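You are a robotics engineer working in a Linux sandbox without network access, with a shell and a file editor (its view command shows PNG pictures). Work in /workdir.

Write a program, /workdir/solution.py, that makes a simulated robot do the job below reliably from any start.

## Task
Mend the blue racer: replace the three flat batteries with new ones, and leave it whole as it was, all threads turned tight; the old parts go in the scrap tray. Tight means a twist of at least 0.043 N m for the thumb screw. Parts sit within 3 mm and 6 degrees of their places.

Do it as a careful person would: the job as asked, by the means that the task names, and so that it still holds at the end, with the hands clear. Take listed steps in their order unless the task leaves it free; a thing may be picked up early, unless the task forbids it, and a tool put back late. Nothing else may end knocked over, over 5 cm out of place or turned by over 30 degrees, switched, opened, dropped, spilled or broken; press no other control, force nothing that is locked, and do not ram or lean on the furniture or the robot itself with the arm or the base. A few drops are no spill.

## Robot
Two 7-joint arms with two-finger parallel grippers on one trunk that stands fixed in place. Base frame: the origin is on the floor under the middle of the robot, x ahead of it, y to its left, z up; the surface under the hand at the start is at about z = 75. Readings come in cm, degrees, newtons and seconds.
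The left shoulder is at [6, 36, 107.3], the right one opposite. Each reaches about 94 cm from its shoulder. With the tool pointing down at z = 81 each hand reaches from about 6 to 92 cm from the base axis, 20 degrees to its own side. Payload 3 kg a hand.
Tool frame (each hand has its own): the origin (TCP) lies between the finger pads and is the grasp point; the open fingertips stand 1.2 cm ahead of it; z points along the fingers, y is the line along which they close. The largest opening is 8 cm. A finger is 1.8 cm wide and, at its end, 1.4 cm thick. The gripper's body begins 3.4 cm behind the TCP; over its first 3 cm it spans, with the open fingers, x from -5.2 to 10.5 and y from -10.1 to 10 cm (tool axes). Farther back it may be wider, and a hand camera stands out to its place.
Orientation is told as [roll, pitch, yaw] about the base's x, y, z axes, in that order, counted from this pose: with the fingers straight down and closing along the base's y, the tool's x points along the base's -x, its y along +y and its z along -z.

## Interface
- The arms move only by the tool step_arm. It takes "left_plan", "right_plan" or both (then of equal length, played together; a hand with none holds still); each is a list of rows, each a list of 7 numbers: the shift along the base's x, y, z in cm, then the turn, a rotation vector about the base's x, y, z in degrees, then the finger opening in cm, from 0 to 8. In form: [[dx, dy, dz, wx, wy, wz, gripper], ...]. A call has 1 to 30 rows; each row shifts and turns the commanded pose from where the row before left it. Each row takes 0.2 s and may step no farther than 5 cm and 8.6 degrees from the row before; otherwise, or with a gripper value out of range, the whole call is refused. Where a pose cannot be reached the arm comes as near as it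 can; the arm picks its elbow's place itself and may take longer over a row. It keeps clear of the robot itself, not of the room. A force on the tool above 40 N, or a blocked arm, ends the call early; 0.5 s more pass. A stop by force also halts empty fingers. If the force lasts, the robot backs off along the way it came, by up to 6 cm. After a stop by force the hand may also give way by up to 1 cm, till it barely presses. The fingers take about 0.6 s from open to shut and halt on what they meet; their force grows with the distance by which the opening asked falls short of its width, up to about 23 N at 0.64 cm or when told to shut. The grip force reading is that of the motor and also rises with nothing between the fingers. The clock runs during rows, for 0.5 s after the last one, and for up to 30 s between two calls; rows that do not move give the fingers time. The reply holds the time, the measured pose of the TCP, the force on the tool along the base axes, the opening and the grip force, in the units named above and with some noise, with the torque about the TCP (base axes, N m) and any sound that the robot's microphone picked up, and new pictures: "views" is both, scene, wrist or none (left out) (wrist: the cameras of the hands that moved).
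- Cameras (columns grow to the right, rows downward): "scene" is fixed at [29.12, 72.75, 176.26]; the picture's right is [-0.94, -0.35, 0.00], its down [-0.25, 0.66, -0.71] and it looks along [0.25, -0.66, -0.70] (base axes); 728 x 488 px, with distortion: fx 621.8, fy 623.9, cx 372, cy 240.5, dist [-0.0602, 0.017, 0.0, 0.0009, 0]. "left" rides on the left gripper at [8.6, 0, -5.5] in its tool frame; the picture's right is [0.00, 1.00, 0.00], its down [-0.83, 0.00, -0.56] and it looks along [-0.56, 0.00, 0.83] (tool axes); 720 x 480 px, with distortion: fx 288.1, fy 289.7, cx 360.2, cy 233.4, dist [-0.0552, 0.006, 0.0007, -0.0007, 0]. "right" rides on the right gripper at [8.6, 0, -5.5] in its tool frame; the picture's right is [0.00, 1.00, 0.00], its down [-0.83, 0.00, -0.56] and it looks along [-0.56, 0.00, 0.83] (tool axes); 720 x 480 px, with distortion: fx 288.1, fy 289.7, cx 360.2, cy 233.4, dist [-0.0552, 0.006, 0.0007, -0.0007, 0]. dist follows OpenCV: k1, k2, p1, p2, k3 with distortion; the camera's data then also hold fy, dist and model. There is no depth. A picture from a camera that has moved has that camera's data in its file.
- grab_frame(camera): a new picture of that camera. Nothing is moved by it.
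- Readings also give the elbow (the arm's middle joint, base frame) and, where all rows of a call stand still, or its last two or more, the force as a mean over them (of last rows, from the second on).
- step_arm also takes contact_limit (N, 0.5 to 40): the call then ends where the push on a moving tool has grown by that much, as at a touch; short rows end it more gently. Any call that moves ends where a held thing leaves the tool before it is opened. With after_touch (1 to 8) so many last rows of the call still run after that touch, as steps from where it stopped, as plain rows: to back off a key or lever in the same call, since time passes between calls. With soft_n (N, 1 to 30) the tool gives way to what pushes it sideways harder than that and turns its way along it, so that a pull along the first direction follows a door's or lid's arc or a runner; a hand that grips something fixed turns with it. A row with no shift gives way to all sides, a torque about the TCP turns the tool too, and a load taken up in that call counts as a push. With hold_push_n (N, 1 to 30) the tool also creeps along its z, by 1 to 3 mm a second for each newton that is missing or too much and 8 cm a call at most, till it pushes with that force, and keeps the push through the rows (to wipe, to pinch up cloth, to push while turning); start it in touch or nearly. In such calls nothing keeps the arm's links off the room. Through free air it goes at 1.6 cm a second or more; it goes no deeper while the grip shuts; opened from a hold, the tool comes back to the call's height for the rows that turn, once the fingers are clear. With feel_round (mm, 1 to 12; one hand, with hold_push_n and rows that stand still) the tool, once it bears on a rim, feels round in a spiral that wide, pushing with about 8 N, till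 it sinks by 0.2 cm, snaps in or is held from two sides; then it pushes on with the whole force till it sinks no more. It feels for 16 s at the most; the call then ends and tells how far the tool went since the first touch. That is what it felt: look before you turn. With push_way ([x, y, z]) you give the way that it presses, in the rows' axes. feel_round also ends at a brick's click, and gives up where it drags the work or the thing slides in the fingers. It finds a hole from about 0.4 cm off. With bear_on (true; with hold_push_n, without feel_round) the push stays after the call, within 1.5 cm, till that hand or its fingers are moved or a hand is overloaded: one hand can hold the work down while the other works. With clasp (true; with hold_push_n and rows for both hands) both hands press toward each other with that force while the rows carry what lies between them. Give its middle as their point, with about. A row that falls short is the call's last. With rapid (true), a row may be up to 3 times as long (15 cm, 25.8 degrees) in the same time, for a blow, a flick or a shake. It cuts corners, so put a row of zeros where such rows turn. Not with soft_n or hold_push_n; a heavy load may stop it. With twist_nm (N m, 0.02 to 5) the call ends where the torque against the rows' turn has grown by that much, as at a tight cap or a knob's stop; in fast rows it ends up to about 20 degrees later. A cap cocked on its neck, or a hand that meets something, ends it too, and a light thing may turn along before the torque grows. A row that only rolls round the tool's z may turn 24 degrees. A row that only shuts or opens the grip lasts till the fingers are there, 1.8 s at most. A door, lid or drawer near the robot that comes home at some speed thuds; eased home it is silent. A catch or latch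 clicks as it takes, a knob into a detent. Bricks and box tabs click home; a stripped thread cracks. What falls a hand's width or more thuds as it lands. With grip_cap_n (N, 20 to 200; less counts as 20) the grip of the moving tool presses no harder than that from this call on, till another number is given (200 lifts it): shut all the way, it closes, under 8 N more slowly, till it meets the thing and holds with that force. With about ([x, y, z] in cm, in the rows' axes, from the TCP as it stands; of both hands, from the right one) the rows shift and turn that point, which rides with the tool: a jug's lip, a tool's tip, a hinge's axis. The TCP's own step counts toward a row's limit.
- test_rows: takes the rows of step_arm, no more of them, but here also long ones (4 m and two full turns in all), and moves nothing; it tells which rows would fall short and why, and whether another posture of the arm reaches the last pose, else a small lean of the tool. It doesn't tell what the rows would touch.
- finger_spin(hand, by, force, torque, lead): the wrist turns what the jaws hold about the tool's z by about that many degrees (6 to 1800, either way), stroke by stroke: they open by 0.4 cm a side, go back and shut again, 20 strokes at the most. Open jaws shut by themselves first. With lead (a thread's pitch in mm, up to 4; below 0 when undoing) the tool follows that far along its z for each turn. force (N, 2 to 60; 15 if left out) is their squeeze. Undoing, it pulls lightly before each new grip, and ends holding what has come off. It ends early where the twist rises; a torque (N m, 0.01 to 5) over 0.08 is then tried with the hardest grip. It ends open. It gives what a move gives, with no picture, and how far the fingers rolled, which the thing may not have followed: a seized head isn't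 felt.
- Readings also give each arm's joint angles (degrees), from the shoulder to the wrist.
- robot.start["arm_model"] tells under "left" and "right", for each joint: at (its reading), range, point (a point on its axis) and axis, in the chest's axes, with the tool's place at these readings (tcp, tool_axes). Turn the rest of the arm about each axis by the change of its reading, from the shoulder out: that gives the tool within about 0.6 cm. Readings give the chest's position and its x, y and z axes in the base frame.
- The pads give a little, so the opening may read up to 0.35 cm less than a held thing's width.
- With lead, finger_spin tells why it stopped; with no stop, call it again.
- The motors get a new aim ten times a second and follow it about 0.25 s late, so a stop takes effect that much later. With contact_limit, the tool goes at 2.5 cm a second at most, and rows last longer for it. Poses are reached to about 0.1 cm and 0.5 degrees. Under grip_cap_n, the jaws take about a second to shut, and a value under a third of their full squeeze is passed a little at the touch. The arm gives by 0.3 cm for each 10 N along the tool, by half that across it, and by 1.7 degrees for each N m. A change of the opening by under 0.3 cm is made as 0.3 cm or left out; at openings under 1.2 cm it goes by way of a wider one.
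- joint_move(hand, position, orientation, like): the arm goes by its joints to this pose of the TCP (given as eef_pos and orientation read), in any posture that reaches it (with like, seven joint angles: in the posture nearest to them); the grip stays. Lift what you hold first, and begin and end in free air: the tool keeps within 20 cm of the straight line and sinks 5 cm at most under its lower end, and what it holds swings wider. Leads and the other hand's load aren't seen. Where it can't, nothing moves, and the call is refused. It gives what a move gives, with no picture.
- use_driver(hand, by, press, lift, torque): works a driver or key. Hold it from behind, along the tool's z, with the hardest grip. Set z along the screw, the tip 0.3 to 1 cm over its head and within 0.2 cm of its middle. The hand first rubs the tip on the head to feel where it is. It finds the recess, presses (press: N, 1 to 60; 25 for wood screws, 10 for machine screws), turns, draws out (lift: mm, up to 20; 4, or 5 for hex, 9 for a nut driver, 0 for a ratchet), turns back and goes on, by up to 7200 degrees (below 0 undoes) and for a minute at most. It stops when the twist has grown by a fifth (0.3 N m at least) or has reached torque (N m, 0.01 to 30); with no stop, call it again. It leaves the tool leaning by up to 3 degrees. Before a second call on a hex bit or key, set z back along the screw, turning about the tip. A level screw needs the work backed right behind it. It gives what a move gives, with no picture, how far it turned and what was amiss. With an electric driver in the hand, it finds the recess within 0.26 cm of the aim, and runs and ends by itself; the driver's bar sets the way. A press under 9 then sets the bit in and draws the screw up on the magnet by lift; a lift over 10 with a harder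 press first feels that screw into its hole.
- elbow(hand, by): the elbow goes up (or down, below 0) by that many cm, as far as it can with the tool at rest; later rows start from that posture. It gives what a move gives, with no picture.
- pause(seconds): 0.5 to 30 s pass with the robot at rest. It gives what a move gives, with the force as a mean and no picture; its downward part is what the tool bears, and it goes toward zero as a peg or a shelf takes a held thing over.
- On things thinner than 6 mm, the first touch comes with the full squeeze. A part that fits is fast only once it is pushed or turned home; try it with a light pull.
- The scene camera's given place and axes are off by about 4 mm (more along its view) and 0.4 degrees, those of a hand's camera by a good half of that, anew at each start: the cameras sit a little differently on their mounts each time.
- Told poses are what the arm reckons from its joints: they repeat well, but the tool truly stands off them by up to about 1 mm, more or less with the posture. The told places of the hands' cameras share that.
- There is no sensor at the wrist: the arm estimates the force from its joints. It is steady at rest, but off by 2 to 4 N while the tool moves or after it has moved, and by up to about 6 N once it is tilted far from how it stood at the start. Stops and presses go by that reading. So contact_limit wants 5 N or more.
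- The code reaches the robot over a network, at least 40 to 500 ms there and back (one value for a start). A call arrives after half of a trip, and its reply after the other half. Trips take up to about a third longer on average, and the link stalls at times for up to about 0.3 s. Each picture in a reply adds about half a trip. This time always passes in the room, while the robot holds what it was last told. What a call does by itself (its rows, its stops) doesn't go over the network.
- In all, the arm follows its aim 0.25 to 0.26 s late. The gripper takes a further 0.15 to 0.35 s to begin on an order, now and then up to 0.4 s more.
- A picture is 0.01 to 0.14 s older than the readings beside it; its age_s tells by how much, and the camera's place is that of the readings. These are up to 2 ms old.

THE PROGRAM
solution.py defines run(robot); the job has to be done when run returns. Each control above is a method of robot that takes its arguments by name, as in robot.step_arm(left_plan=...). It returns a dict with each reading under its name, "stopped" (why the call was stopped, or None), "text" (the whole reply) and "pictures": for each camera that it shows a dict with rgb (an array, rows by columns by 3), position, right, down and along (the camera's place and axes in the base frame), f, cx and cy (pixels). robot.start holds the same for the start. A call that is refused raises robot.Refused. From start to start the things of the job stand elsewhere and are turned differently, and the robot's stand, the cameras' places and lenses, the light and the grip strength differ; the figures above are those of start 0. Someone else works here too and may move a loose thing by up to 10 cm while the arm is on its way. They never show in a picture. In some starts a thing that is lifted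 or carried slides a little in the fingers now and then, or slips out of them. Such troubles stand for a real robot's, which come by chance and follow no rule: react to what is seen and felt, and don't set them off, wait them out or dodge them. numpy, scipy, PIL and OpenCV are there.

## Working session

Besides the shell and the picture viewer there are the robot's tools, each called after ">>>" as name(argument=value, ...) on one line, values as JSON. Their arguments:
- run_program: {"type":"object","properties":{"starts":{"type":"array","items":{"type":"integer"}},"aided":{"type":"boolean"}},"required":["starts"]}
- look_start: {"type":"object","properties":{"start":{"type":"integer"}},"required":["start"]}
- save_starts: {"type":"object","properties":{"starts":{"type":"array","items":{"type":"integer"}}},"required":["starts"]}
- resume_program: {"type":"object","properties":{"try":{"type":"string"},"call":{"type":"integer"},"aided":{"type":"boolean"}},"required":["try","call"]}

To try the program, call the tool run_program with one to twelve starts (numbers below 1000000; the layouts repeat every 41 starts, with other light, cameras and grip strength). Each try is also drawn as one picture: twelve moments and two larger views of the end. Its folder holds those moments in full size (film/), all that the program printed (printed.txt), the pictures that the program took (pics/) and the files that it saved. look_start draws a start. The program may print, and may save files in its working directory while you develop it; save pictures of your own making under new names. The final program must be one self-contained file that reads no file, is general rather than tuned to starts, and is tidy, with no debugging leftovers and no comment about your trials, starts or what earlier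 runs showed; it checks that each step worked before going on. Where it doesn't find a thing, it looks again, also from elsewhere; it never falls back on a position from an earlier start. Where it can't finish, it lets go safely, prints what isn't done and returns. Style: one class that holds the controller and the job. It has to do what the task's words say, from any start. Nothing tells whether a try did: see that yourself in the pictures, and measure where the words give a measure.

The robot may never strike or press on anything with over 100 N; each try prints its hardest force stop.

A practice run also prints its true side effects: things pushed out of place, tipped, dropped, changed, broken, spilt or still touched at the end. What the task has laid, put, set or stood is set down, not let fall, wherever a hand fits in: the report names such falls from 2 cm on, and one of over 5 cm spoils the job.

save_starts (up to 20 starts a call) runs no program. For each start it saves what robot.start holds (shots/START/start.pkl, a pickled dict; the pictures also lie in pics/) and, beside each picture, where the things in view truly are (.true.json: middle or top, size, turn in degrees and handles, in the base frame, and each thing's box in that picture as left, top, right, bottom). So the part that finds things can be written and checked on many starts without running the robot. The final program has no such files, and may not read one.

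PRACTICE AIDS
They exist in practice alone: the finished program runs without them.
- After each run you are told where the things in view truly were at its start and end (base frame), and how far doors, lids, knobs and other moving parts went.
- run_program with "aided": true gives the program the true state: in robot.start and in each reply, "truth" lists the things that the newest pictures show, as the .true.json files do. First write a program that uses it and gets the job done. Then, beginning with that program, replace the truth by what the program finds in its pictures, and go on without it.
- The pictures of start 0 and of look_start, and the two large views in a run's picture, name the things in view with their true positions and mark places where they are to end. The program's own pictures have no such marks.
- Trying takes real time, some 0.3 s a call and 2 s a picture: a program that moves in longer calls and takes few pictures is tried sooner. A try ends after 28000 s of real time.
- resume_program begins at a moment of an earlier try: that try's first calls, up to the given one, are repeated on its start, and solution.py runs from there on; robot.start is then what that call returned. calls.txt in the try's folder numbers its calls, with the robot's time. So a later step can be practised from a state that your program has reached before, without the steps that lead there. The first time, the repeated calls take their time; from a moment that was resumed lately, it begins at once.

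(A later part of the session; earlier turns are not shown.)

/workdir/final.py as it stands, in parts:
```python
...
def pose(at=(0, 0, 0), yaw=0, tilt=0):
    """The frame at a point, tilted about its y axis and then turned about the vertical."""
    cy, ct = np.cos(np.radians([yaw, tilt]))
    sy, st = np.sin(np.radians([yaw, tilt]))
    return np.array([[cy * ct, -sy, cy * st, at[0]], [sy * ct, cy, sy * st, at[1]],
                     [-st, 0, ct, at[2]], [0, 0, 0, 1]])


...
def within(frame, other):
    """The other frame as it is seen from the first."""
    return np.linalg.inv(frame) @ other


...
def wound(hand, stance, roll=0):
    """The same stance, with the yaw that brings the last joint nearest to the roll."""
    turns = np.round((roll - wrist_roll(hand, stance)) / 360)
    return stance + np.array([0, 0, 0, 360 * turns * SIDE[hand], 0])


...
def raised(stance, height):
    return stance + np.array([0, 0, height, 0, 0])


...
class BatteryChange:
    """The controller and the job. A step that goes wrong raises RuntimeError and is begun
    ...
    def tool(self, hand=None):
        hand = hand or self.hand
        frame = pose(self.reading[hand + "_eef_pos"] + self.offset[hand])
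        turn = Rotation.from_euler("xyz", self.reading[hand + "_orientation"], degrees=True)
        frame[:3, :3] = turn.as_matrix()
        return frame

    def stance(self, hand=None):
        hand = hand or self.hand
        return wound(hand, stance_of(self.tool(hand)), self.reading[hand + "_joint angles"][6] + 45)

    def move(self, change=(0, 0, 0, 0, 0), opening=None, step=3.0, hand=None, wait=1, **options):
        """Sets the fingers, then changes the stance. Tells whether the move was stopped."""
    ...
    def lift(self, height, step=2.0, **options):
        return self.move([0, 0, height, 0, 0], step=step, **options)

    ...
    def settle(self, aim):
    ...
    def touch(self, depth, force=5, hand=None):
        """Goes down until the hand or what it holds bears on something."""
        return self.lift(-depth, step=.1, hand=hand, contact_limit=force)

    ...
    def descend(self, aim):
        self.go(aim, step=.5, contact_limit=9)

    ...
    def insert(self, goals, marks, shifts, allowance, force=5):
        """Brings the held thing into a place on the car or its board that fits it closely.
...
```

```bash
cd /workdir && sed -n 103,175p runs/033_start27/log.txt | grep -v "fit " | cut -c1-150 | awk 'NR<22 || NR>36'; grep HEAD runs/033_start27/log.txt | tr '\n' ' '
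```

```text
   RECOGNISE the scrap tray 35 0.60 [21, 8, -5, -1, 1] err None TRUE []
STEP 2 unscrew
c76 165.3 l park<use<unscrew [48.13, 47.2, 108.01] [-0.1, 0.1, -0.3] Fz -2.2 Mz -0.02 w 8.0 j [-23, 8, -17]  
c77 166.5 l park<use<unscrew [48.13, 47.2, 108.01] [-0.1, 0.1, -0.3] Fz -2.1 Mz -0.03 w 8.0 j [-23, 8, -17]  
c78 172.5 r travel<centre_on_head<unscrew [73.14, -14.04, 88.65] [0.2, -0.3, 153.1] Fz 0.5 Mz 0.09 w 3.0 j [-5, 29, -121]  
c79 174.1 r descend<centre_on_head<unscrew [73.13, -14.06, 87.37] [0.2, -0.3, 153.0] Fz 2.8 Mz 0.14 w 3.0 j [-4, 28, -121]  
c80 PIC right
c81 180.4 r descend<centre_on_head<unscrew [73.18, -13.98, 87.32] [0.3, -0.4, -26.8] Fz -0.7 Mz 0.05 w 3.0 j [19, -2, 44]  
c82 PIC right
c83 182.1 r feel_head<unscrew [73.27, -14.0, 87.22] [0.3, -0.4, -26.7] Fz 0.2 Mz 0.08 w 3.0 j [19, -2, 43]  
c84 184.3 r feel_head<unscrew [73.17, -14.01, 86.78] [0.3, -0.4, -26.7] Fz -0.9 Mz 0.15 w 0.0 j [19, -2, 43]  
c85 187.6 r touch<feel_head<unscrew [73.23, -14.0, 85.75] [0.3, -0.4, -26.7] Fz 0.9 Mz 0.16 w 0.0 j [19, -2, 43] stopped in row 12 (right hand): the f
c86 188.8 r feel_head<unscrew [73.2, -14.0, 86.94] [0.3, -0.4, -26.7] Fz -2.6 Mz -0.06 w 0.0 j [19, -2, 43]  
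   HEAD 1.41
c87 192.8 r unscrew [73.25, -14.03, 86.28] [0.2, -0.1, 63.0] Fz -2.1 Mz 0.22 w 2.6 j [6, 14, -38]  
c88 194.3 r descend<unscrew [73.28, -13.92, 85.49] [0.2, -0.2, 62.9] Fz -0.9 Mz 0.27 w 2.6 j [6, 14, -37]  
c89 195.5 r settle<unscrew [73.23, -14.04, 85.6] [0.2, -0.2, 62.9] Fz -1.6 Mz 0.2 w 2.6 j [6, 14, -38]  
c90 196.7 r settle<unscrew [73.27, -13.96, 85.48] [0.2, -0.2, 62.9] Fz -1.0 Mz 0.22 w 2.6 j [6, 14, -37]  
c91 197.9 r settle<unscrew [73.29, -13.94, 85.6] [0.2, -0.2, 62.9] Fz -1.9 Mz 0.19 w 2.6 j [6, 14, -38]  
c92 199.2 r settle<unscrew [73.22, -14.07, 85.5] [0.2, -0.2, 62.9] Fz -1.5 Mz 0.24 w 2.6 j [6, 14, -38]  
c93 201.4 r strokes<unscrew [73.23, -14.04, 85.57] [0.3, -0.2, -81.0] Fz -0.8 Mz 0.05 w 2.6 j [28, -12, 92]  
c109 265.0 r unscrew [73.18, -14.06, 85.52] [0.1, -0.2, -153.1] Fz -1.3 Mz 0.13 w 2.58 j [-11, 37, -170]  
c110 266.2 r unscrew [73.27, -14.03, 87.02] [0.1, -0.2, -153.1] Fz -0.2 Mz 0.29 w 2.58 j [-11, 38, -170]  
c111 267.4 r feel_head<unscrew [73.25, -14.03, 87.21] [0.1, -0.2, -153.1] Fz -0.3 Mz 0.3 w 2.58 j [-11, 38, -170]  
c112 269.3 r feel_head<unscrew [73.2, -13.94, 86.78] [0.1, -0.2, -153.1] Fz 1.4 Mz 0.16 w 0.0 j [-11, 38, -170]  
c113 272.4 r touch<feel_head<unscrew [73.21, -13.96, 86.0] [0.1, -0.2, -153.1] Fz 1.7 Mz 0.2 w 0.0 j [-11, 38, -170] stopped in row 11 (right hand): t
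c114 273.6 r feel_head<unscrew [73.2, -13.98, 87.13] [0.1, -0.2, -153.1] Fz -1.2 Mz 0.14 w 0.0 j [-11, 38, -170]  
   HEAD 1.66
c115 279.2 r unscrew [73.22, -13.98, 86.6] [0.3, -0.6, 63.1] Fz 0.6 Mz 0.29 w 2.6 j [6, 13, -38]  
c116 280.8 r descend<unscrew [73.29, -13.98, 85.47] [0.2, 0.5, 63.2] Fz 0.9 Mz 0.27 w 2.6 j [7, 13, -38]  
c117 282.0 r settle<unscrew [73.29, -13.98, 85.59] [0.2, 0.4, 63.2] Fz -0.3 Mz 0.33 w 2.6 j [7, 13, -38]  
c118 283.2 r settle<unscrew [73.29, -13.98, 85.59] [0.2, 0.4, 63.2] Fz -0.3 Mz 0.33 w 2.6 j [7, 13, -38]  
c119 284.4 r settle<unscrew [73.21, -13.95, 85.46] [0.2, 0.4, 63.2] Fz 0.2 Mz 0.31 w 2.6 j [7, 13, -38]  
c120 285.6 r settle<unscrew [73.26, -14.06, 85.59] [0.2, 0.4, 63.2] Fz -0.1 Mz 0.36 w 2.6 j [7, 13, -38]  
c121 288.0 r strokes<unscrew [73.22, -14.02, 85.61] [0.2, 0.3, -81.1] Fz 0.7 Mz 0.15 w 2.6 j [28, -13, 92]  
c122 291.8 r strokes<unscrew [73.22, -14.04, 85.55] [0.5, 0.4, -152.8] Fz -1.6 Mz 0.1 w 1.5 j [-11, 37, -170]  
c123 296.0 r strokes<unscrew [73.21, -13.99, 85.57] [0.2, 0.6, -81.2] Fz -1.3 Mz 0.0 w 2.6 j [28, -13, 92]  
c124 300.0 r strokes<unscrew [73.25, -14.05, 85.54] [0.2, 0.2, -153.0] Fz -1.5 Mz 0.02 w 1.48 j [-11, 37, -170]  
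c125 303.8 r strokes<unscrew [73.25, -14.02, 85.57] [0.0, 0.2, -81.2] Fz 0.5 Mz 0.1 w 2.58 j [29, -13, 92]  
c126 307.8 r strokes<unscrew [73.22, -14.03, 85.53] [0.5, 0.4, -153.0] Fz -0.2 Mz 0.01 w 1.48 j [-10, 37, -170]  
c127 309.2 r unscrew [73.22, -14.02, 85.54] [0.5, 0.4, -153.0] Fz -0.1 Mz 0.01 w 2.58 j [-10, 37, -170]  
c128 310.5 r unscrew [73.27, -14.04, 87.0] [-0.3, 0.4, -153.0] Fz -0.6 Mz 0.04 w 2.58 j [-11, 38, -171]  
c129 311.7 r feel_head<unscrew [73.17, -14.03, 87.31] [-0.3, 0.4, -153.0] Fz -2.0 Mz 0.02 w 2.58 j [-11, 38, -171]  
c130 313.5 r feel_head<unscrew [73.3, -13.95, 86.73] [-0.2, 0.4, -153.0] Fz -0.2 Mz 0.05 w 0.0 j [-11, 37, -171]  
c131 316.1 r touch<feel_head<unscrew [73.27, -13.96, 86.03] [-0.2, 0.4, -153.0] Fz 1.2 Mz 0.03 w 0.0 j [-11, 37, -170] stopped in row 9 (right hand): 
c132 317.3 r feel_head<unscrew [73.27, -13.97, 87.2] [-0.3, 0.4, -153.0] Fz -1.3 Mz 0.09 w 0.0 j [-11, 38, -171]  
   HEAD 1.69
c133 322.9 r unscrew [73.28, -13.97, 86.55] [-0.1, 0.1, 63.4] Fz -0.8 Mz 0.1 w 2.6 j [7, 12, -39]  
c134 324.5 r descend<unscrew [73.28, -13.96, 85.53] [-0.1, 0.2, 63.4] Fz 0.6 Mz 0.07 w 2.6 j [8, 12, -38]  
c135 327.0 r strokes<unscrew [73.27, -13.97, 85.54] [-0.1, 0.3, -80.9] Fz -0.4 Mz 0.1 w 2.6 j [29, -13, 92]  
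c136 331.0 r strokes<unscrew [73.28, -13.97, 85.55] [0.0, 0.3, -152.8] Fz 0.7 Mz 0.03 w 1.52 j [-11, 37, -170]  
c137 335.2 r strokes<unscrew [73.25, -14.04, 85.54] [-0.2, 0.4, -81.2] Fz -0.9 Mz 0.12 w 2.62 j [29, -13, 92]  
c138 339.3 r strokes<unscrew [73.24, -14.0, 85.57] [-0.2, 0.2, -152.9] Fz -0.4 Mz 0.25 w 1.5 j [-11, 37, -170]  
c139 343.1 r strokes<unscrew [73.26, -14.02, 85.49] [-0.3, 0.3, -81.2] Fz 0.2 Mz 0.0 w 2.6 j [29, -13, 92]  
c140 347.2 r strokes<unscrew [73.24, -14.03, 85.49] [0.0, 0.3, -153.1] Fz -0.4 Mz 0.11 w 1.52 j [-11, 37, -170]  
c141 348.8 r unscrew [73.24, -14.01, 85.5] [0.0, 0.3, -153.2] Fz -0.2 Mz 0.11 w 2.62 j [-10, 37, -170]  
   HEAD 1.41    HEAD 1.66    HEAD 1.69    HEAD 1.7    HEAD 1.84    HEAD 1.7    HEAD 1.69    HEAD 1.68    HEAD 1.83    HEAD 1.68    HEAD 1.66    HEAD 1.68    HEAD 1.81    HEAD 1.69    HEAD 1.68    HEAD 1.69    HEAD 1.83    HEAD 1.68    HEAD 1.66    HEAD 1.68    HEAD 1.83    HEAD 1.69    HEAD 1.68    HEAD 1.7    HEAD 1.81    HEAD 1.68    HEAD 1.71    HEAD 1.67 
```

```bash
cd /workdir && cat > solution.py <<'E'
import sys
sys.path.insert(0,'/workdir')
import numpy as np, final as F
def run(robot):
    J=F.BatteryChange(robot);J.hand='right';h='right'
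    T=[t for t in robot.start['truth'] if 'fresh' in t['name']]
    T=sorted(T,key=lambda t:t['centre'][1])
    for t in T:
        c=np.array(t['centre']);aim=F.wound(h,np.r_[c+[0,0,.3],90,0])
        J.go(F.raised(aim,9),opening=6.4);J.go(F.raised(aim,1.5));J.descend(aim);J.move(opening=0,wait=3)
        out=[J.reading[h+'_width']];last=None
        for k in range(14):
            d=[0,0,4,0,0] if k==0 else [0,(-8,8)[k%2==0],0,0,0]
            st=J.move(d,step=1.5,views='wrist');r=J.reading
            q=min([x for x in r['truth'] if 'fresh' in x['name']],key=lambda x:np.linalg.norm(np.array(x['centre'])-r[h+'_eef_pos']))
            o=np.round(F.within(J.tool(),F.pose(q['centre']))[:3,3],2)
            if last is None or abs(o-last).max()>.12 or st: out.append((k,o.tolist(),q['tilt'],r[h+'_width'],'STOP' if st else ''));last=o
            if st or r[h+'_width']<4: break
        print(out)
        if r[h+'_width']>4:
            J.go(F.raised(aim,4));J.lift(-5,step=.3,contact_limit=5)
        J.move(opening=6.4);J.lift(5)
E
```

```text
(no output)
```

>>> run_program(starts=[19,20,21,22,25,23], aided=true)

```text
start 19: the program ran to its end; ended at 150 s after 66 calls; force stops 0; side effects: none; picture: runs/035_start19/film.png
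truly, at the start (base frame, cm): fresh battery middle [59.3, -9.7, 77.7], turned -90.0 degrees; fresh battery middle [59.3, -13.5, 77.7], turned -90.0 degrees; fresh battery middle [59.3, -17.3, 77.7], turned -90.0 degrees; cell cover middle [68.3, 6.1, 83.6], turned -90.0 degrees; thumb screw middle [68.3, 1.1, 83.5], turned -90.0 degrees; rally scrap top [60.5, 27.7, 76.8], turned -90.0 degrees; blue racer middle [68.3, 6.8, 80.5], turned -90.0 degrees; scrap tray middle [60.5, 27.7, 77.9], turned -90.0 degrees; battery job board middle [65.5, 7.0, 78.6], turned -90.0 degrees
truly, at the end (base frame, cm): fresh battery middle [59.3, -9.6, 77.7], turned -90.0 degrees; fresh battery middle [59.3, -13.5, 77.7], turned -90.0 degrees; fresh battery middle [59.3, -17.3, 77.7], turned -90.0 degrees; cell cover middle [68.3, 6.1, 83.6], turned -90.0 degrees; thumb screw middle [68.3, 1.1, 83.5], turned -90.0 degrees; rally scrap top [60.5, 27.7, 76.8], turned -90.0 degrees; battery job board middle [65.5, 7.0, 78.6], turned -90.0 degrees; blue racer middle [68.3, 6.8, 80.5], turned -90.0 degrees; blue racer leaflet middle [93.0, -10.0, 88.3], turned -90.0 degrees; scrap tray middle [60.5, 27.7, 77.9], turned -90.0 degrees; test button middle [90.0, 17.0, 77.0], slid to -0.0 (shut 0.0, open 0.3); battery tester middle [94.0, 17.0, 76.5], turned -90.0 degrees
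truly, parts that move: test button slides from 0 (shut) to 3 (open) mm: -0 at the start, -0 to -0 on the way, -0 at the end
[4.95, (0, [0.02, 0.08, -0.28], 0, 4.95, ''), (9, [-0.03, -0.05, -0.32], 0, 4.95, '')]
[4.95, (0, [-0.03, -0.01, -0.36], 0, 4.95, '')]
[4.95, (0, [0.04, -0.0, -0.32], 0, 4.95, '')]

start 20: the program ran to its end; ended at 134 s after 66 calls; force stops 0; side effects: none; picture: runs/035_start20/film.png
truly, at the start (base frame, cm): fresh battery middle [64.3, -9.7, 77.7], turned -90.0 degrees; fresh battery middle [64.3, -13.5, 77.7], turned -90.0 degrees; fresh battery middle [64.3, -17.3, 77.7], turned -90.0 degrees; cell cover middle [73.3, 6.1, 83.6], turned -90.0 degrees; thumb screw middle [73.3, 1.1, 83.5], turned -90.0 degrees; rally scrap top [65.5, 27.7, 76.8], turned -90.0 degrees; scrap tray middle [65.5, 27.7, 77.9], turned -90.0 degrees; blue racer middle [73.3, 6.8, 80.5], turned -90.0 degrees; battery job board middle [70.5, 7.0, 78.6], turned -90.0 degrees
truly, at the end (base frame, cm): fresh battery middle [64.3, -9.7, 77.7], turned -90.0 degrees; fresh battery middle [64.4, -13.6, 77.7], turned -90.0 degrees; fresh battery middle [64.4, -17.3, 77.7], turned -90.0 degrees; cell cover middle [73.3, 6.1, 83.6], turned -90.0 degrees; thumb screw middle [73.3, 1.1, 83.5], turned -90.0 degrees; rally scrap top [65.5, 27.7, 76.8], turned -90.0 degrees; battery job board middle [70.5, 7.0, 78.6], turned -90.0 degrees; blue racer middle [73.3, 6.8, 80.5], turned -90.0 degrees; blue racer leaflet middle [97.1, -15.3, 88.3], turned -91.0 degrees; scrap tray middle [65.5, 27.7, 77.9], turned -90.0 degrees; test button middle [95.0, 17.0, 77.0], slid to -0.0 (shut 0.0, open 0.3); battery tester middle [99.0, 17.0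, 76.5], turned -90.0 degrees
truly, parts that move: test button slides from 0 (shut) to 3 (open) mm: -0 at the start, -0 to -0 on the way, -0 at the end
[4.94, (0, [-0.03, -0.09, -0.35], 0, 4.94, '')]
[4.94, (0, [-0.05, -0.06, -0.31], 0, 4.94, '')]
[4.98, (0, [-0.1, -0.08, -0.29], 0, 4.98, '')]

start 21: the program ran to its end; ended at 125 s after 66 calls; force stops 0; side effects: none; picture: runs/035_start21/film.png
truly, at the start (base frame, cm): fresh battery middle [69.3, -19.7, 77.7], turned -90.0 degrees; fresh battery middle [69.3, -23.5, 77.7], turned -90.0 degrees; fresh battery middle [69.3, -27.3, 77.7], turned -90.0 degrees; cell cover middle [78.3, -3.9, 83.6], turned -90.0 degrees; thumb screw middle [78.3, -8.9, 83.5], turned -90.0 degrees; rally scrap top [70.5, 17.7, 76.8], turned -90.0 degrees; scrap tray middle [70.5, 17.7, 77.9], turned -90.0 degrees; blue racer middle [78.3, -3.2, 80.5], turned -90.0 degrees
truly, at the end (base frame, cm): fresh battery middle [69.4, -19.7, 77.7], turned -90.0 degrees; fresh battery middle [69.3, -23.5, 77.7], turned -90.0 degrees; fresh battery middle [69.4, -27.3, 77.7], turned -90.0 degrees; cell cover middle [78.3, -3.9, 83.6], turned -90.0 degrees; thumb screw middle [78.3, -8.9, 83.5], turned -90.0 degrees; rally scrap top [70.5, 17.7, 76.8], turned -90.0 degrees; battery job board middle [75.5, -3.0, 78.6], turned -90.0 degrees; blue racer middle [78.3, -3.2, 80.5], turned -90.0 degrees; blue racer leaflet middle [100.1, -26.4, 88.3], turned -89.0 degrees; scrap tray middle [70.5, 17.7, 77.9], turned -90.0 degrees; test button middle [100.0, 7.0, 77.0], slid to -0.0 (shut 0.0, open 0.3); battery tester middle [104.0, 7.0, 76.5], turned -90.0 degrees; tester spring middle [102.6, 9.5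, 77.5], slid to -0.0 (shut 0.0, open 0.3)
truly, parts that move: test button slides from 0 (shut) to 3 (open) mm: -0 at the start, -0 to -0 on the way, -0 at the end; tester spring slides from 0 (shut) to 3 (open) mm: -0 at the start, -0 to -0 on the way, -0 at the end
[4.95, (0, [-0.01, -0.03, -0.3], 0, 4.95, '')]
[4.95, (0, [-0.09, -0.04, -0.29], 0, 4.95, '')]
[4.97, (0, [-0.06, -0.05, -0.42], 0, 4.97, '')]

start 22: the program ran to its end; ended at 133 s after 66 calls; force stops 0; side effects: none; picture: runs/035_start22/film.png
truly, at the start (base frame, cm): fresh battery middle [69.3, -19.7, 77.7], turned -90.0 degrees; fresh battery middle [69.3, -23.5, 77.7], turned -90.0 degrees; fresh battery middle [69.3, -27.3, 77.7], turned -90.0 degrees; cell cover middle [78.3, -3.9, 83.6], turned -90.0 degrees; thumb screw middle [78.3, -8.9, 83.5], turned -90.0 degrees; rally scrap top [70.5, 17.7, 76.8], turned -90.0 degrees; scrap tray middle [70.5, 17.7, 77.9], turned -90.0 degrees; blue racer middle [78.3, -3.2, 80.5], turned -90.0 degrees; battery job board middle [75.5, -3.0, 78.6], turned -90.0 degrees; screwdriver middle [94.2, 21.3, 75.8], turned -70.0 degrees
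truly, at the end (base frame, cm): fresh battery middle [69.3, -19.7, 77.7], turned -90.0 degrees; fresh battery middle [69.3, -23.5, 77.7], turned -90.0 degrees; fresh battery middle [69.3, -27.3, 77.7], turned -90.0 degrees; cell cover middle [78.3, -3.9, 83.6], turned -90.0 degrees; thumb screw middle [78.3, -8.9, 83.5], turned -90.0 degrees; rally scrap top [70.5, 17.7, 76.8], turned -90.0 degrees; battery job board middle [75.5, -3.0, 78.6], turned -90.0 degrees; blue racer middle [78.3, -3.2, 80.5], turned -90.0 degrees; scrap tray middle [70.5, 17.7, 77.9], turned -90.0 degrees; blue racer leaflet middle [100.0, -21.4, 88.3], turned -92.0 degrees; test button middle [100.0, 7.0, 77.0], slid to -0.0 (shut 0.0, open 0.3); screwdriver middle [94.2, 21.3, 75.8], turned -70.0 degrees; battery tester middle [104.0, 7.0, 76.5], turned -90.0 degrees
truly, parts that move: test button slides from 0 (shut) to 3 (open) mm: -0 at the start, -0 to -0 on the way, -0 at the end
[4.94, (0, [0.0, 0.02, -0.27], 0, 4.94, '')]
[4.94, (0, [0.01, -0.05, -0.32], 0, 4.94, '')]
[4.94, (0, [0.07, -0.03, -0.38], 0, 4.94, '')]

start 25: the program ran to its end; ended at 130 s after 66 calls; force stops 0; side effects: none; picture: runs/035_start25/film.png
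truly, at the start (base frame, cm): fresh battery middle [59.3, -19.7, 77.7], turned -90.0 degrees; fresh battery middle [59.3, -23.5, 77.7], turned -90.0 degrees; fresh battery middle [59.3, -27.3, 77.7], turned -90.0 degrees; cell cover middle [68.3, -3.9, 83.6], turned -90.0 degrees; thumb screw middle [68.3, -8.9, 83.5], turned -90.0 degrees; rally scrap top [60.5, 17.7, 76.8], turned -90.0 degrees; scrap tray middle [60.5, 17.7, 77.9], turned -90.0 degrees; blue racer middle [68.3, -3.2, 80.5], turned -90.0 degrees; battery job board middle [65.5, -3.0, 78.6], turned -90.0 degrees
truly, at the end (base frame, cm): fresh battery middle [59.3, -19.8, 77.7], turned -90.0 degrees; fresh battery middle [59.5, -23.5, 77.7], turned -90.0 degrees; fresh battery middle [59.3, -27.3, 77.7], turned -90.0 degrees; cell cover middle [68.3, -3.9, 83.6], turned -90.0 degrees; thumb screw middle [68.3, -8.9, 83.5], turned -90.0 degrees; rally scrap top [60.5, 17.7, 76.8], turned -90.0 degrees; battery job board middle [65.5, -3.0, 78.6], turned -90.0 degrees; blue racer middle [68.3, -3.1, 80.5], turned -90.0 degrees; blue racer leaflet middle [90.7, -23.3, 88.3], turned -89.0 degrees; scrap tray middle [60.5, 17.7, 77.9], turned -90.0 degrees; test button middle [90.0, 7.0, 77.0], slid to -0.0 (shut 0.0, open 0.3); battery tester middle [94.0, 7.0, 76.5], turned -90.0 degrees
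truly, parts that move: test button slides from 0 (shut) to 3 (open) mm: -0 at the start, -0 to -0 on the way, -0 at the end
[4.95, (0, [-0.07, -0.06, -0.44], 0, 4.95, '')]
[4.95, (0, [-0.06, -0.04, -0.28], 0, 4.95, '')]
[4.95, (0, [-0.04, -0.01, -0.39], 0, 4.95, '')]

start 23: the program ran to its end; ended at 126 s after 66 calls; force stops 0; side effects: none; picture: runs/035_start23/film.png
truly, at the start (base frame, cm): fresh battery middle [54.3, -4.7, 77.7], turned -90.0 degrees; fresh battery middle [54.3, -8.5, 77.7], turned -90.0 degrees; fresh battery middle [54.3, -12.3, 77.7], turned -90.0 degrees; cell cover middle [63.3, 11.1, 83.6], turned -90.0 degrees; thumb screw middle [63.3, 6.1, 83.5], turned -90.0 degrees; rally scrap top [55.5, 32.7, 76.8], turned -90.0 degrees; blue racer leaflet middle [85.8, -5.6, 88.3], turned -89.0 degrees; scrap tray middle [55.5, 32.7, 77.9], turned -90.0 degrees; blue racer middle [63.3, 11.8, 80.5], turned -90.0 degrees; battery job board middle [60.5, 12.0, 78.6], turned -90.0 degrees; screwdriver middle [79.2, 36.3, 75.8], turned -70.0 degrees
truly, at the end (base frame, cm): fresh battery middle [54.3, -4.7, 77.7], turned -90.0 degrees; fresh battery middle [54.3, -8.5, 77.7], turned -90.0 degrees; fresh battery middle [54.4, -12.3, 77.7], turned -90.0 degrees; cell cover middle [63.3, 11.1, 83.6], turned -90.0 degrees; thumb screw middle [63.3, 6.1, 83.5], turned -90.0 degrees; rally scrap top [55.5, 32.7, 76.8], turned -90.0 degrees; battery job board middle [60.5, 12.0, 78.6], turned -90.0 degrees; blue racer middle [63.3, 11.8, 80.5], turned -90.0 degrees; blue racer leaflet middle [85.8, -5.6, 88.3], turned -89.0 degrees; scrap tray middle [55.5, 32.7, 77.9], turned -90.0 degrees; test button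 middle [85.0, 22.0, 77.0], slid to -0.0 (shut 0.0, open 0.3); battery tester middle [89.0, 22.0, 76.5], turned -90.0 degrees; screwdriver middle [79.2, 36.3, 75.8], turned -70.0 degrees
truly, parts that move: test button slides from 0 (shut) to 3 (open) mm: -0 at the start, -0 to -0 on the way, -0 at the end
[4.96, (0, [-0.03, -0.05, -0.34], 0, 4.96, '')]
[4.96, (0, [0.05, -0.05, -0.35], 0, 4.96, '')]
[4.96, (0, [0.02, 0.02, -0.27], 0, 4.96, '')]
```

```bash
cd /workdir && for r in 023_start6 026_start18 028_start6 028_start14 028_start18; do echo == $r; grep -B4 -A1 "left the tool" runs/$r/log.txt | grep -v "fit " | cut -c1-200; done; echo; grep -E "^c(38[5-9]|39[0-9]|40[0-1]) |PLAN new|RECOG" runs/033_start25/log.txt | cut -c1-220 | tail -24
```

```text
== 023_start6
        T [('thumb', [63.3, -8.9, 83.9], 53.0, 0)]
c37 104.8 r thumb screw[63.31, -8.91, 87.02, 214.31, 0.0] [63.28, -8.95, 86.96] [0.3, 0.2, -145.6] F [-0.4, 1.4, -0.9] w 1.48 22.7 j7 -161.4  
        T [('thumb', [63.3, -8.9, 85.3], 53.0, 0)]
c38 106.2 r go[63.31, -8.91, 88.6, 214.31, 0.0] [63.32, -8.96, 88.59] [0.0, 0.0, -145.5] F [0.2, 0.2, -0.8] w 1.48 22.8 j7 -162.5  
c39 112.2 r thumb screw[51.9, -13.45, 88.6, 0.0, 0.0] [51.93, -13.34, 88.58] [0.1, 0.0, 0.1] F [0.7, 0.3, -0.5] w 0.0 17.6 j7 32.6 stopped in row 27 (right hand): the held thing left the tool; the com
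        T [('thumb', [48.1, -13.9, 77.4], 24.0, 176)]
== 026_start18
        T [('cell ', [68.3, 6.2, 84.7], -90.0, 0)]
c52 136.8 r go[68.3, -4.7, 88.6, 90.0, -25.0] [68.23, -4.71, 87.85] [-0.1, -25.1, 90.0] F [-0.5, -0.1, -0.8] w 3.0 0.1 j7 -79.4  
c53 138.4 r go[65.3, -13.7, 94.6, 90.0, -25.0] [65.2, -13.69, 93.83] [-0.1, -25.1, 90.0] F [-0.6, 0.0, -0.1] w 3.0 0.1 j7 -88.2  
c54 141.9 r go[45.0, -45.0, 110.0, 0.0, 0.0] [44.93, -45.0, 109.23] [0.1, -0.2, 0.0] F [-1.2, -0.1, -0.8] w 3.0 0.1 j7 -21.4  
c55 143.4 l go[68.3, 7.0, 88.6, -90.0, 0.0] [68.3, 7.0, 88.57] [-0.2, -0.2, -90.0] F [0.8, 0.4, -1.2] w 5.28 0.1 j7 -54.9 stopped in row 3 (left hand): the held thing left the tool; the commanded pose
c56 145.9 l cell cover[71.3, 27.7, 88.6, -90.0, 0.0] [71.3, 27.78, 88.6] [-0.2, -0.1, -89.9] F [0.8, -0.4, -0.2] w 0.0 0.0 j7 -73.6  
== 028_start6
c319 PIC right
   GRASP a new battery [0.05, -0.0, -1.66, 179.93, -0.0] err ([0.0, -0.05, 0.01], -90.0, 0)
c320 670.5 r travel<insert<fill [54.27, -27.43, 88.69] [-0.4, 0.0, 90.3] Fz -0.7 Mz -0.16 w 4.8 j7 -78.9  
c321 672.5 r travel<insert<fill [59.0, -13.4, 88.59] [-0.1, 0.2, 90.3] Fz 1.4 Mz 0.07 w 0.64 j7 -63.3 stopped in row 6 (right hand): the held thing left the tool; ['heard: thud']
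PRINT a new battery left the fingers
== 028_start14
c338 639.4 r take<refit_cover [66.07, -13.71, 79.55] [0.0, -0.1, 90.1] Fz 0.7 Mz -0.07 w 5.85 j7 -61.1  
c339 PIC right
   GRASP the cover [0.05, 0.0, -0.92, -0.0, -0.47] err ([0.01, 0.01, -0.08], -90.0, 0)
c340 641.1 r travel<insert<refit_cover [66.03, -13.68, 87.99] [-0.3, -0.2, 90.1] Fz -0.1 Mz -0.05 w 4.84 j7 -62.7 stopped in row 5 (right hand): the held thing left the tool; 
PRINT the cover left the fingers
== 028_start18
   GRASP a flat battery [-0.0, -0.0, -1.67, -180.0, 0.0] err ([0.0, -0.09, 0.09], 90.0, 0)
c197 449.0 l travel<scrap [68.23, 6.82, 88.66] [-0.3, -0.1, -89.9] Fz -0.2 Mz -0.05 w 4.8 j7 -36.3  
c198 452.4 l travel<scrap [61.72, 24.45, 88.68] [-0.4, -0.1, -166.0] Fz 0.1 Mz 0.17 w 2.42 j7 -114.8 stopped in row 12 (left hand): the held thing left the tool; 
PRINT a flat battery left the fingers

   RECOGNISE the scrap tray 35 0.74 [21, 8, -5, 0, 1] err None TRUE []
   RECOGNISE a flat battery 6 0.71 [21, 10, -5, 179, 1] err None TRUE []
   RECOGNISE a flat battery 6 0.68 [21, 8, -5, 0, -2] err None TRUE []
   RECOGNISE a flat battery 6 0.06 [17, 9, -6, -90, -1] err None TRUE []
   RECOGNISE a flat battery 19 0.86 [3, 0, 0, -90, 0] err None TRUE []
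   RECOGNISE a new battery 19 0.95 [-17, 2, -6, 5, -1] err None TRUE []
c385 708.3 r settle<lower<insert [68.11, -5.6, 86.04] [0.0, 0.1, 90.2] Fz 0.2 Mz 0.18 w 4.81 j [6, 23, -52]  
c386 709.3 r settle<lower<insert [68.08, -5.72, 86.02] [0.0, 0.1, 90.2] Fz 0.6 Mz 0.16 w 4.81 j [6, 23, -52]  
c387 710.4 r settle<lower<insert [68.01, -5.57, 86.11] [0.0, 0.1, 90.2] Fz -0.2 Mz 0.09 w 4.81 j [6, 23, -52]  
c388 713.7 r touch<lower<insert [68.1, -5.58, 84.9] [0.0, 0.1, 90.2] Fz 1.2 Mz 0.13 w 4.81 j [7, 22, -52] stopped in row 14 (right hand): the force on the tool change 
c389 715.3 r release<fill [67.97, -5.55, 84.91] [0.0, 0.1, 90.2] Fz 1.1 Mz 0.07 w 5.6 j [7, 22, -52]  
c390 716.7 r release<fill [68.05, -5.59, 87.93] [0.0, 0.1, 90.2] Fz -1.3 Mz -0.16 w 5.6 j [6, 23, -52]  
c391 PIC right
c392 720.3 r travel<reach_for<take [68.03, -5.6, 88.86] [0.0, 0.1, 90.2] Fz -0.2 Mz -0.19 w 5.6 j [6, 23, -53]  
c393 724.3 r travel<reach_for<take [65.75, -19.98, 88.94] [0.1, 19.9, -174.4] Fz 0.4 Mz -0.08 w 6.19 j [-18, 31, -135]  
c394 PIC right
c395 727.8 r descend<reach_for<take [65.8, -19.88, 83.27] [0.0, 19.9, -174.5] Fz 0.7 Mz -0.01 w 6.19 j [-12, 23, -127] stopped in row 14 (right hand): the force on the tool change 
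c396 729.4 r clear_hand [65.8, -19.87, 83.28] [0.0, 19.9, -174.4] Fz -0.2 Mz -0.03 w 7.0 j [-12, 23, -127]  
c397 731.4 r clear_hand [65.85, -19.91, 89.12] [0.0, 19.9, -174.5] Fz -1.1 Mz -0.17 w 7.0 j [-19, 31, -136]  
c398 734.9 r travel<reach_for<take [65.86, -19.94, 88.86] [0.0, 19.9, -174.4] Fz 1.9 Mz 0.06 w 6.19 j [-18, 31, -135]  
c399 PIC right
c400 738.4 r descend<reach_for<take [65.72, -19.87, 83.23] [-0.1, 19.9, -174.4] Fz 1.1 Mz 0.09 w 6.19 j [-12, 23, -127] stopped in row 14 (right hand): the force on the tool change 
c401 739.6 r clear_hand [65.73, -19.88, 83.24] [-0.1, 19.9, -174.4] Fz 0.7 Mz 0.09 w 7.0 j [-12, 23, -127]  
```

```bash
cd /workdir && sed -n 238,262p runs/033_start23/log.txt | grep -v "fit " | cut -c1-140; grep CAL runs/033_start23/log.txt; cat > solution.py <<'E'
import sys
sys.path.insert(0,'/workdir')
import numpy as np, final as F
def run(robot):
    J=F.BatteryChange(robot);J.hand='left';h='left'
    J.opening[h]=J.reading[h+'_width']
    def at(x,y,z): return F.wound(h,np.r_[63.3-y,12+x,83.1+z+1.2,-90,0])
    J.lift(8);J.go(at(0,0,4),opening=6.4)
    def cell():
        J.move(views='wrist');r=J.reading
        q=min([x for x in r['truth'] if 'flat' in x['name']],key=lambda x:np.linalg.norm(np.array(x['centre'])-r[h+'_eef_pos']))
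        return np.round(np.array(q['centre'])-r[h+'_eef_pos'],2).tolist(),q['centre'],q['tilt']
    for o in (6.6,5.9,5.6,5.3,5.0,4.6):
        J.go(at(0,0,1.5),opening=o);J.settle(at(0,0,1));J.touch(1.3,5);print('open',o,J.reading[h+'_width'],'tip',round(J.stance()[2]-84.3,2),J.reading[h+'_wrist_force'][2]);J.lift(1)
    for z in (.3,.2,.1):
        J.go(at(0,0,1.5),opening=6.4);J.settle(at(0,0,z));J.move(opening=0,wait=3);w=J.reading[h+'_width'];z0=J.stance()[2]-84.3
        st=J.lift(1.2,step=.2,contact_limit=7);print('z',round(z0,2),'w',w,J.reading[h+'_width'],st,J.reading[h+'_wrist_force'],round(J.stance()[2]-84.3,2),cell())
        J.settle(at(0,0,z+.1));J.move(opening=6.4,wait=2);J.lift(1.5);print('   after',cell())
E
```

```text
c175 352.6 l touch<lower<lay [66.73, 33.1, 77.83] [-0.2, -0.1, -90.2] Fz 1.9 Mz -0.01 w 5.86 j [1, 1, -86] stopped in row 19 (left hand): th
   LOWER the cover -0.1
c176 354.1 l release<lay<remove_cover [66.73, 33.11, 77.83] [-0.2, -0.1, -90.2] Fz 1.8 Mz -0.02 w 7.25 j [1, 1, -86]  
c177 355.5 l release<lay<remove_cover [66.71, 33.09, 80.86] [-0.2, -0.1, -90.2] Fz 1.2 Mz 0.13 w 7.25 j [0, 1, -86]  
STEP 5 <lambda>
   PLAN a flat battery left [63.3, 9.4, 84.72, -89.96, 0.0] cost 0.3 (90, 0, 0)
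c178 356.9 l travel<reach_for<take [66.65, 33.1, 88.62] [-0.2, -0.1, -90.2] Fz 2.6 Mz -0.04 w 7.25 j [0, 2, -86]  
c179 360.0 l travel<reach_for<take [63.32, 9.38, 88.67] [-0.2, -0.1, -90.2] Fz 1.7 Mz 0.0 w 6.15 j [17, 8, -61]  
c180 PIC left
   SEE a flat battery True [63.38, 9.01, 83.05, -178.89, -0.0] err None
c181 361.6 l descend<reach_for<take [63.4, 9.05, 87.01] [-0.2, -0.1, -88.7] Fz 0.8 Mz -0.03 w 6.15 j [17, 7, -60]  
c182 PIC left
   SEE a flat battery True [63.28, 9.27, 83.05, -179.89, -0.0] err None
c183 362.8 l settle<reach_for<take [63.29, 9.24, 86.22] [-0.3, -0.1, -90.2] Fz 3.0 Mz -0.02 w 6.15 j [17, 8, -61]  
c184 365.2 l reach_for<take<scrap [63.3, 9.26, 84.71] [-0.3, -0.1, -90.2] Fz 2.7 Mz 0.08 w 6.15 j [17, 7, -61]  
c185 367.3 l close_on<take<scrap [63.3, 9.27, 84.71] [-0.3, -0.1, -90.2] Fz 2.6 Mz 0.08 w 4.81 j [17, 7, -61]  
c186 369.1 l take<scrap [63.28, 9.27, 86.53] [-0.3, -0.1, -90.2] Fz 1.5 Mz -0.11 w 4.81 j [17, 8, -61]  
c187 PIC left
   CAL left [0.05, -0.19, -0.18, -0.04, -0.1, -0.06] [63.3, 11.9, 83.15, 90.04, 0.0]
   CAL right [0.07, -0.06, -0.33, -0.2, -0.07, -0.02] [63.2, 11.97, 83.14, 89.85, 0.0]
```

>>> resume_program(try="033_start23", call=178, aided=true)

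```text
start 23: the program ran to its end; ended at 456 s after 77 calls; force stops 0; side effects: none; picture: runs/036_start23/film.png
truly, at the start (base frame, cm): fresh battery middle [54.3, -4.7, 77.7], turned -90.0 degrees; fresh battery middle [54.3, -8.5, 77.7], turned -90.0 degrees; fresh battery middle [54.3, -12.3, 77.7], turned -90.0 degrees; cell cover middle [63.3, 11.1, 83.6], turned -90.0 degrees; thumb screw middle [63.3, 6.1, 83.5], turned -90.0 degrees; rally scrap top [55.5, 32.7, 76.8], turned -90.0 degrees; blue racer leaflet middle [85.8, -5.6, 88.3], turned -89.0 degrees; scrap tray middle [55.5, 32.7, 77.9], turned -90.0 degrees; blue racer middle [63.3, 11.8, 80.5], turned -90.0 degrees; battery job board middle [60.5, 12.0, 78.6], turned -90.0 degrees; screwdriver middle [79.2, 36.3, 75.8], turned -70.0 degrees
truly, at the end (base frame, cm): fresh battery middle [54.3, -4.7, 77.7], turned -90.0 degrees; fresh battery middle [54.3, -8.5, 77.7], turned -90.0 degrees; fresh battery middle [54.3, -12.3, 77.7], turned -90.0 degrees; thumb screw middle [52.0, 1.5, 77.7], turned -3.0 degrees; flat battery middle [63.3, 14.4, 83.0], turned -90.0 degrees; flat battery middle [63.2, 11.9, 83.0], turned 90.0 degrees; flat battery middle [63.3, 9.4, 83.0], turned -90.0 degrees; blue racer middle [63.3, 11.8, 80.5], turned -90.0 degrees; battery job board middle [60.5, 12.0, 78.6], turned -90.0 degrees; scrap tray middle [55.5, 32.7, 77.9], turned -90.0 degrees; blue racer leaflet middle [85.8, -5.6, 88.3], turned -89.0 degrees; battery tester middle [89.0, 22.0, 76.5], turned -90.0 degrees; screwdriver middle [79.2, 36.3, 75.8], turned -70.0 degrees; charger switch middle [95.0, 39.4, 77.9], slid to 0.0 (shut 0.0, open 1.4); battery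 charger middle [98.0, 37.0, 76.9], turned -90.0 degrees
truly, parts that move: test button slides from 0 (shut) to 3 (open) mm: -0 at the start, -0 to -0 on the way, -0 at the end; charger switch slides from 0 (shut) to 14 (open) mm: 0 at the start, 0 to 0 on the way, 0 at the end; green box lid turns from 0 (shut) to 115 (open) degrees: -0 at the start, -0 to -0 on the way, -0 at the end
open 6.6 6.66 tip 0.06 6.0
open 5.9 5.86 tip 0.05 2.8
open 5.6 5.56 tip 0.03 1.5
open 5.3 5.25 tip 0.28 3.0
open 5.0 5.02 tip 0.55 2.0
open 4.6 4.56 tip 0.63 3.3
z 0.29 w 4.81 4.81 False [0.1, 1.4, 2.4] 1.48 ([-0.11, 0.01, -1.56], [63.2, 12.0, 84.2], 0)
   after ([-0.08, -0.02, -3.15], [63.2, 12.0, 83.0], 0)
z 0.26 w 4.81 4.81 False [1.1, 0.5, 3.2] 1.42 ([-0.1, -0.02, -1.61], [63.2, 12.0, 84.1], 0)
   after ([-0.04, -0.03, -3.13], [63.2, 12.0, 83.0], 0)
z 0.17 w 5.29 4.81 False [1.5, 0.4, 2.1] 1.33 ([-0.04, -0.15, -1.62], [63.3, 11.9, 84.0], 0)
   after ([-0.07, -0.12, -2.71], [63.2, 11.9, 83.0], 0)
```

```bash
cd /workdir && cat > solution.py <<'E'
import sys
sys.path.insert(0,'/workdir')
import numpy as np, final as F
def run(robot):
    J=F.BatteryChange(robot);J.hand='right';h='right'
    T=[t for t in robot.start['truth'] if 'fresh' in t['name']]
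    T=sorted(T,key=lambda t:t['centre'][1])
    for t,z in zip(T,(1.58,1.68,1.78)):
        c=np.array(t['centre']);aim=F.wound(h,np.r_[c+[0,0,z],90,0])
        J.go(F.raised(aim,9),opening=6.4);J.go(F.raised(aim,1.5));J.descend(aim);J.settle(aim);J.move(opening=0,wait=3)
        out=[J.reading[h+'_width']];last=None
        for k in range(9):
            d=[0,0,9,0,0] if k==0 else [0,(-8,8)[k%2==0],0,(-50,50)[k%2==0],0]
            st=J.move(d,step=1.5,views='wrist');r=J.reading
            q=min([x for x in r['truth'] if 'fresh' in x['name']],key=lambda x:np.linalg.norm(np.array(x['centre'])-r[h+'_eef_pos']))
            o=np.round(F.within(J.tool(),F.pose(q['centre']))[:3,3],2)
            if last is None or abs(o-last).max()>.12 or st: out.append((k,o.tolist(),r[h+'_width'],'STOP' if st else ''));last=o
            if st or r[h+'_width']<4: break
        print(out)
        if r[h+'_width']>4:
            J.go(F.raised(aim,4));J.lift(-5,step=.3,contact_limit=5)
        J.move(opening=6.4);J.lift(5)
E
```

```text
(no output)
```

>>> run_program(starts=[20,22,23,24], aided=true)

```text
start 20: the program ran to its end; ended at 98 s after 52 calls; force stops 0; side effects: none; picture: runs/037_start20/film.png
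truly, at the start (base frame, cm): fresh battery middle [64.3, -9.7, 77.7], turned -90.0 degrees; fresh battery middle [64.3, -13.5, 77.7], turned -90.0 degrees; fresh battery middle [64.3, -17.3, 77.7], turned -90.0 degrees; cell cover middle [73.3, 6.1, 83.6], turned -90.0 degrees; thumb screw middle [73.3, 1.1, 83.5], turned -90.0 degrees; rally scrap top [65.5, 27.7, 76.8], turned -90.0 degrees; scrap tray middle [65.5, 27.7, 77.9], turned -90.0 degrees; blue racer middle [73.3, 6.8, 80.5], turned -90.0 degrees; battery job board middle [70.5, 7.0, 78.6], turned -90.0 degrees
truly, at the end (base frame, cm): fresh battery middle [65.1, -9.7, 77.7], turned -90.0 degrees; fresh battery middle [64.4, -13.6, 77.7], turned -90.0 degrees; fresh battery middle [64.4, -17.3, 77.7], turned -90.0 degrees; cell cover middle [73.3, 6.1, 83.6], turned -90.0 degrees; thumb screw middle [73.3, 1.1, 83.5], turned -90.0 degrees; rally scrap top [65.5, 27.7, 76.8], turned -90.0 degrees; blue racer middle [73.3, 6.8, 80.5], turned -90.0 degrees; battery job board middle [70.5, 7.0, 78.6], turned -90.0 degrees; blue racer leaflet middle [97.1, -15.3, 88.3], turned -91.0 degrees; scrap tray middle [65.5, 27.7, 77.9], turned -90.0 degrees; test button middle [95.0, 17.0, 77.0], slid to -0.0 (shut 0.0, open 0.3)
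truly, parts that move: test button slides from 0 (shut) to 3 (open) mm: -0 at the start, -0 to -0 on the way, -0 at the end; tester spring slides from 0 (shut) to 3 (open) mm: -0 at the start, -0 to -0 on the way, -0 at the end
[4.83, (0, [0.01, -0.07, -1.6], 4.83, '')]
[4.79, (0, [-0.06, -0.07, -1.73], 4.79, '')]
[0.0, (0, [-0.11, -0.78, -10.85], 0.0, '')]

start 22: the program ran to its end; ended at 75 s after 36 calls; force stops 0; side effects: none; picture: runs/037_start22/film.png
truly, at the start (base frame, cm): fresh battery middle [69.3, -19.7, 77.7], turned -90.0 degrees; fresh battery middle [69.3, -23.5, 77.7], turned -90.0 degrees; fresh battery middle [69.3, -27.3, 77.7], turned -90.0 degrees; cell cover middle [78.3, -3.9, 83.6], turned -90.0 degrees; thumb screw middle [78.3, -8.9, 83.5], turned -90.0 degrees; rally scrap top [70.5, 17.7, 76.8], turned -90.0 degrees; scrap tray middle [70.5, 17.7, 77.9], turned -90.0 degrees; blue racer middle [78.3, -3.2, 80.5], turned -90.0 degrees; battery job board middle [75.5, -3.0, 78.6], turned -90.0 degrees; screwdriver middle [94.2, 21.3, 75.8], turned -70.0 degrees
truly, at the end (base frame, cm): fresh battery middle [69.2, -19.7, 77.7], turned -90.0 degrees; fresh battery middle [66.7, -25.3, 77.3], turned -100.0 degrees; fresh battery middle [69.5, -27.3, 77.7], turned -90.0 degrees; cell cover middle [78.3, -3.9, 83.6], turned -90.0 degrees; thumb screw middle [78.3, -8.9, 83.5], turned -90.0 degrees; rally scrap top [70.5, 17.7, 76.8], turned -90.0 degrees; blue racer middle [78.3, -3.2, 80.5], turned -90.0 degrees; battery job board middle [75.5, -3.0, 78.6], turned -90.0 degrees; scrap tray middle [70.5, 17.7, 77.9], turned -90.0 degrees; blue racer leaflet middle [100.0, -21.4, 88.3], turned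 -92.0 degrees; screwdriver middle [94.2, 21.3, 75.8], turned -70.0 degrees; test button middle [100.0, 7.0, 77.0], slid to -0.0 (shut 0.0, open 0.3)
truly, parts that move: test button slides from 0 (shut) to 3 (open) mm: -0 at the start, -0 to -0 on the way, -0 at the end
[4.8, (0, [-0.06, -0.05, -1.53], 4.8, ''), (7, [0.0, -0.05, -1.75], 4.8, '')]
[4.8, (0, [0.01, -0.09, -1.65], 4.8, ''), (4, [0.02, -0.04, -1.82], 4.8, ''), (5, [0.71, 0.16, -10.66], 3.38, 'STOP')]
[0.0, (0, [-0.03, 0.05, -10.88], 0.0, '')]

start 23: the program ran to its end; ended at 107 s after 55 calls; force stops 0; side effects: none; picture: runs/037_start23/film.png
truly, at the start (base frame, cm): fresh battery middle [54.3, -4.7, 77.7], turned -90.0 degrees; fresh battery middle [54.3, -8.5, 77.7], turned -90.0 degrees; fresh battery middle [54.3, -12.3, 77.7], turned -90.0 degrees; cell cover middle [63.3, 11.1, 83.6], turned -90.0 degrees; thumb screw middle [63.3, 6.1, 83.5], turned -90.0 degrees; rally scrap top [55.5, 32.7, 76.8], turned -90.0 degrees; blue racer leaflet middle [85.8, -5.6, 88.3], turned -89.0 degrees; scrap tray middle [55.5, 32.7, 77.9], turned -90.0 degrees; blue racer middle [63.3, 11.8, 80.5], turned -90.0 degrees; battery job board middle [60.5, 12.0, 78.6], turned -90.0 degrees; screwdriver middle [79.2, 36.3, 75.8], turned -70.0 degrees
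truly, at the end (base frame, cm): fresh battery middle [54.4, -4.8, 77.7], turned -90.0 degrees; fresh battery middle [54.4, -8.5, 77.7], turned -90.0 degrees; fresh battery middle [54.5, -12.3, 77.7], turned -90.0 degrees; cell cover middle [63.3, 11.1, 83.6], turned -90.0 degrees; thumb screw middle [63.3, 6.1, 83.5], turned -90.0 degrees; rally scrap top [55.5, 32.7, 76.8], turned -90.0 degrees; battery job board middle [60.5, 12.0, 78.6], turned -90.0 degrees; blue racer middle [63.3, 11.8, 80.5], turned -90.0 degrees; blue racer leaflet middle [85.8, -5.6, 88.3], turned -89.0 degrees; scrap tray middle [55.5, 32.7, 77.9], turned -90.0 degrees; test button middle [85.0, 22.0, 77.0], slid to -0.0 (shut 0.0, open 0.3); battery tester middle [89.0, 22.0, 76.5], turned -90.0 degrees; screwdriver middle [79.2, 36.3, 75.8], turned -70.0 degrees
truly, parts that move: test button slides from 0 (shut) to 3 (open) mm: -0 at the start, -0 to -0 on the way, -0 at the end
[4.81, (0, [-0.02, -0.12, -1.59], 4.81, '')]
[4.81, (0, [0.07, -0.03, -1.64], 4.81, '')]
[4.81, (0, [-0.03, -0.04, -1.83], 4.81, '')]

start 24: the program ran to its end; ended at 118 s after 63 calls; force stops 0; side effects: none; picture: runs/037_start24/film.png
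truly, at the start (base frame, cm): fresh battery middle [59.3, -14.7, 77.7], turned -90.0 degrees; fresh battery middle [59.3, -18.5, 77.7], turned -90.0 degrees; fresh battery middle [59.3, -22.3, 77.7], turned -90.0 degrees; cell cover middle [68.3, 1.1, 83.6], turned -90.0 degrees; thumb screw middle [68.3, -3.9, 83.5], turned -90.0 degrees; rally scrap top [60.5, 22.7, 76.8], turned -90.0 degrees; scrap tray middle [60.5, 22.7, 77.9], turned -90.0 degrees; blue racer middle [68.3, 1.8, 80.5], turned -90.0 degrees; blue racer leaflet middle [90.0, -15.0, 88.3], turned -92.0 degrees; battery job board middle [65.5, 2.0, 78.6], turned -90.0 degrees
truly, at the end (base frame, cm): fresh battery middle [59.4, -14.8, 77.7], turned -90.0 degrees; fresh battery middle [59.4, -18.5, 77.7], turned -90.0 degrees; fresh battery middle [59.3, -22.3, 77.7], turned -90.0 degrees; cell cover middle [68.3, 1.1, 83.6], turned -90.0 degrees; thumb screw middle [68.3, -3.9, 83.5], turned -90.0 degrees; rally scrap top [60.5, 22.7, 76.8], turned -90.0 degrees; battery job board middle [65.5, 2.0, 78.6], turned -90.0 degrees; blue racer middle [68.3, 1.8, 80.5], turned -90.0 degrees; blue racer leaflet middle [90.0, -15.0, 88.3], turned -92.0 degrees; scrap tray middle [60.5, 22.7, 77.9], turned -90.0 degrees; test button middle [90.0, 12.0, 77.0], slid to -0.0 (shut 0.0, open 0.3); battery tester middle [94.0, 12.0, 76.5], turned -90.0 degrees
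truly, parts that move: test button slides from 0 (shut) to 3 (open) mm: -0 at the start, -0 to -0 on the way, -0 at the end
[4.8, (0, [0.04, -0.11, -1.54], 4.8, '')]
[4.8, (0, [0.04, -0.07, -1.72], 4.8, '')]
[4.8, (0, [0.02, -0.06, -1.78], 4.8, '')]
```

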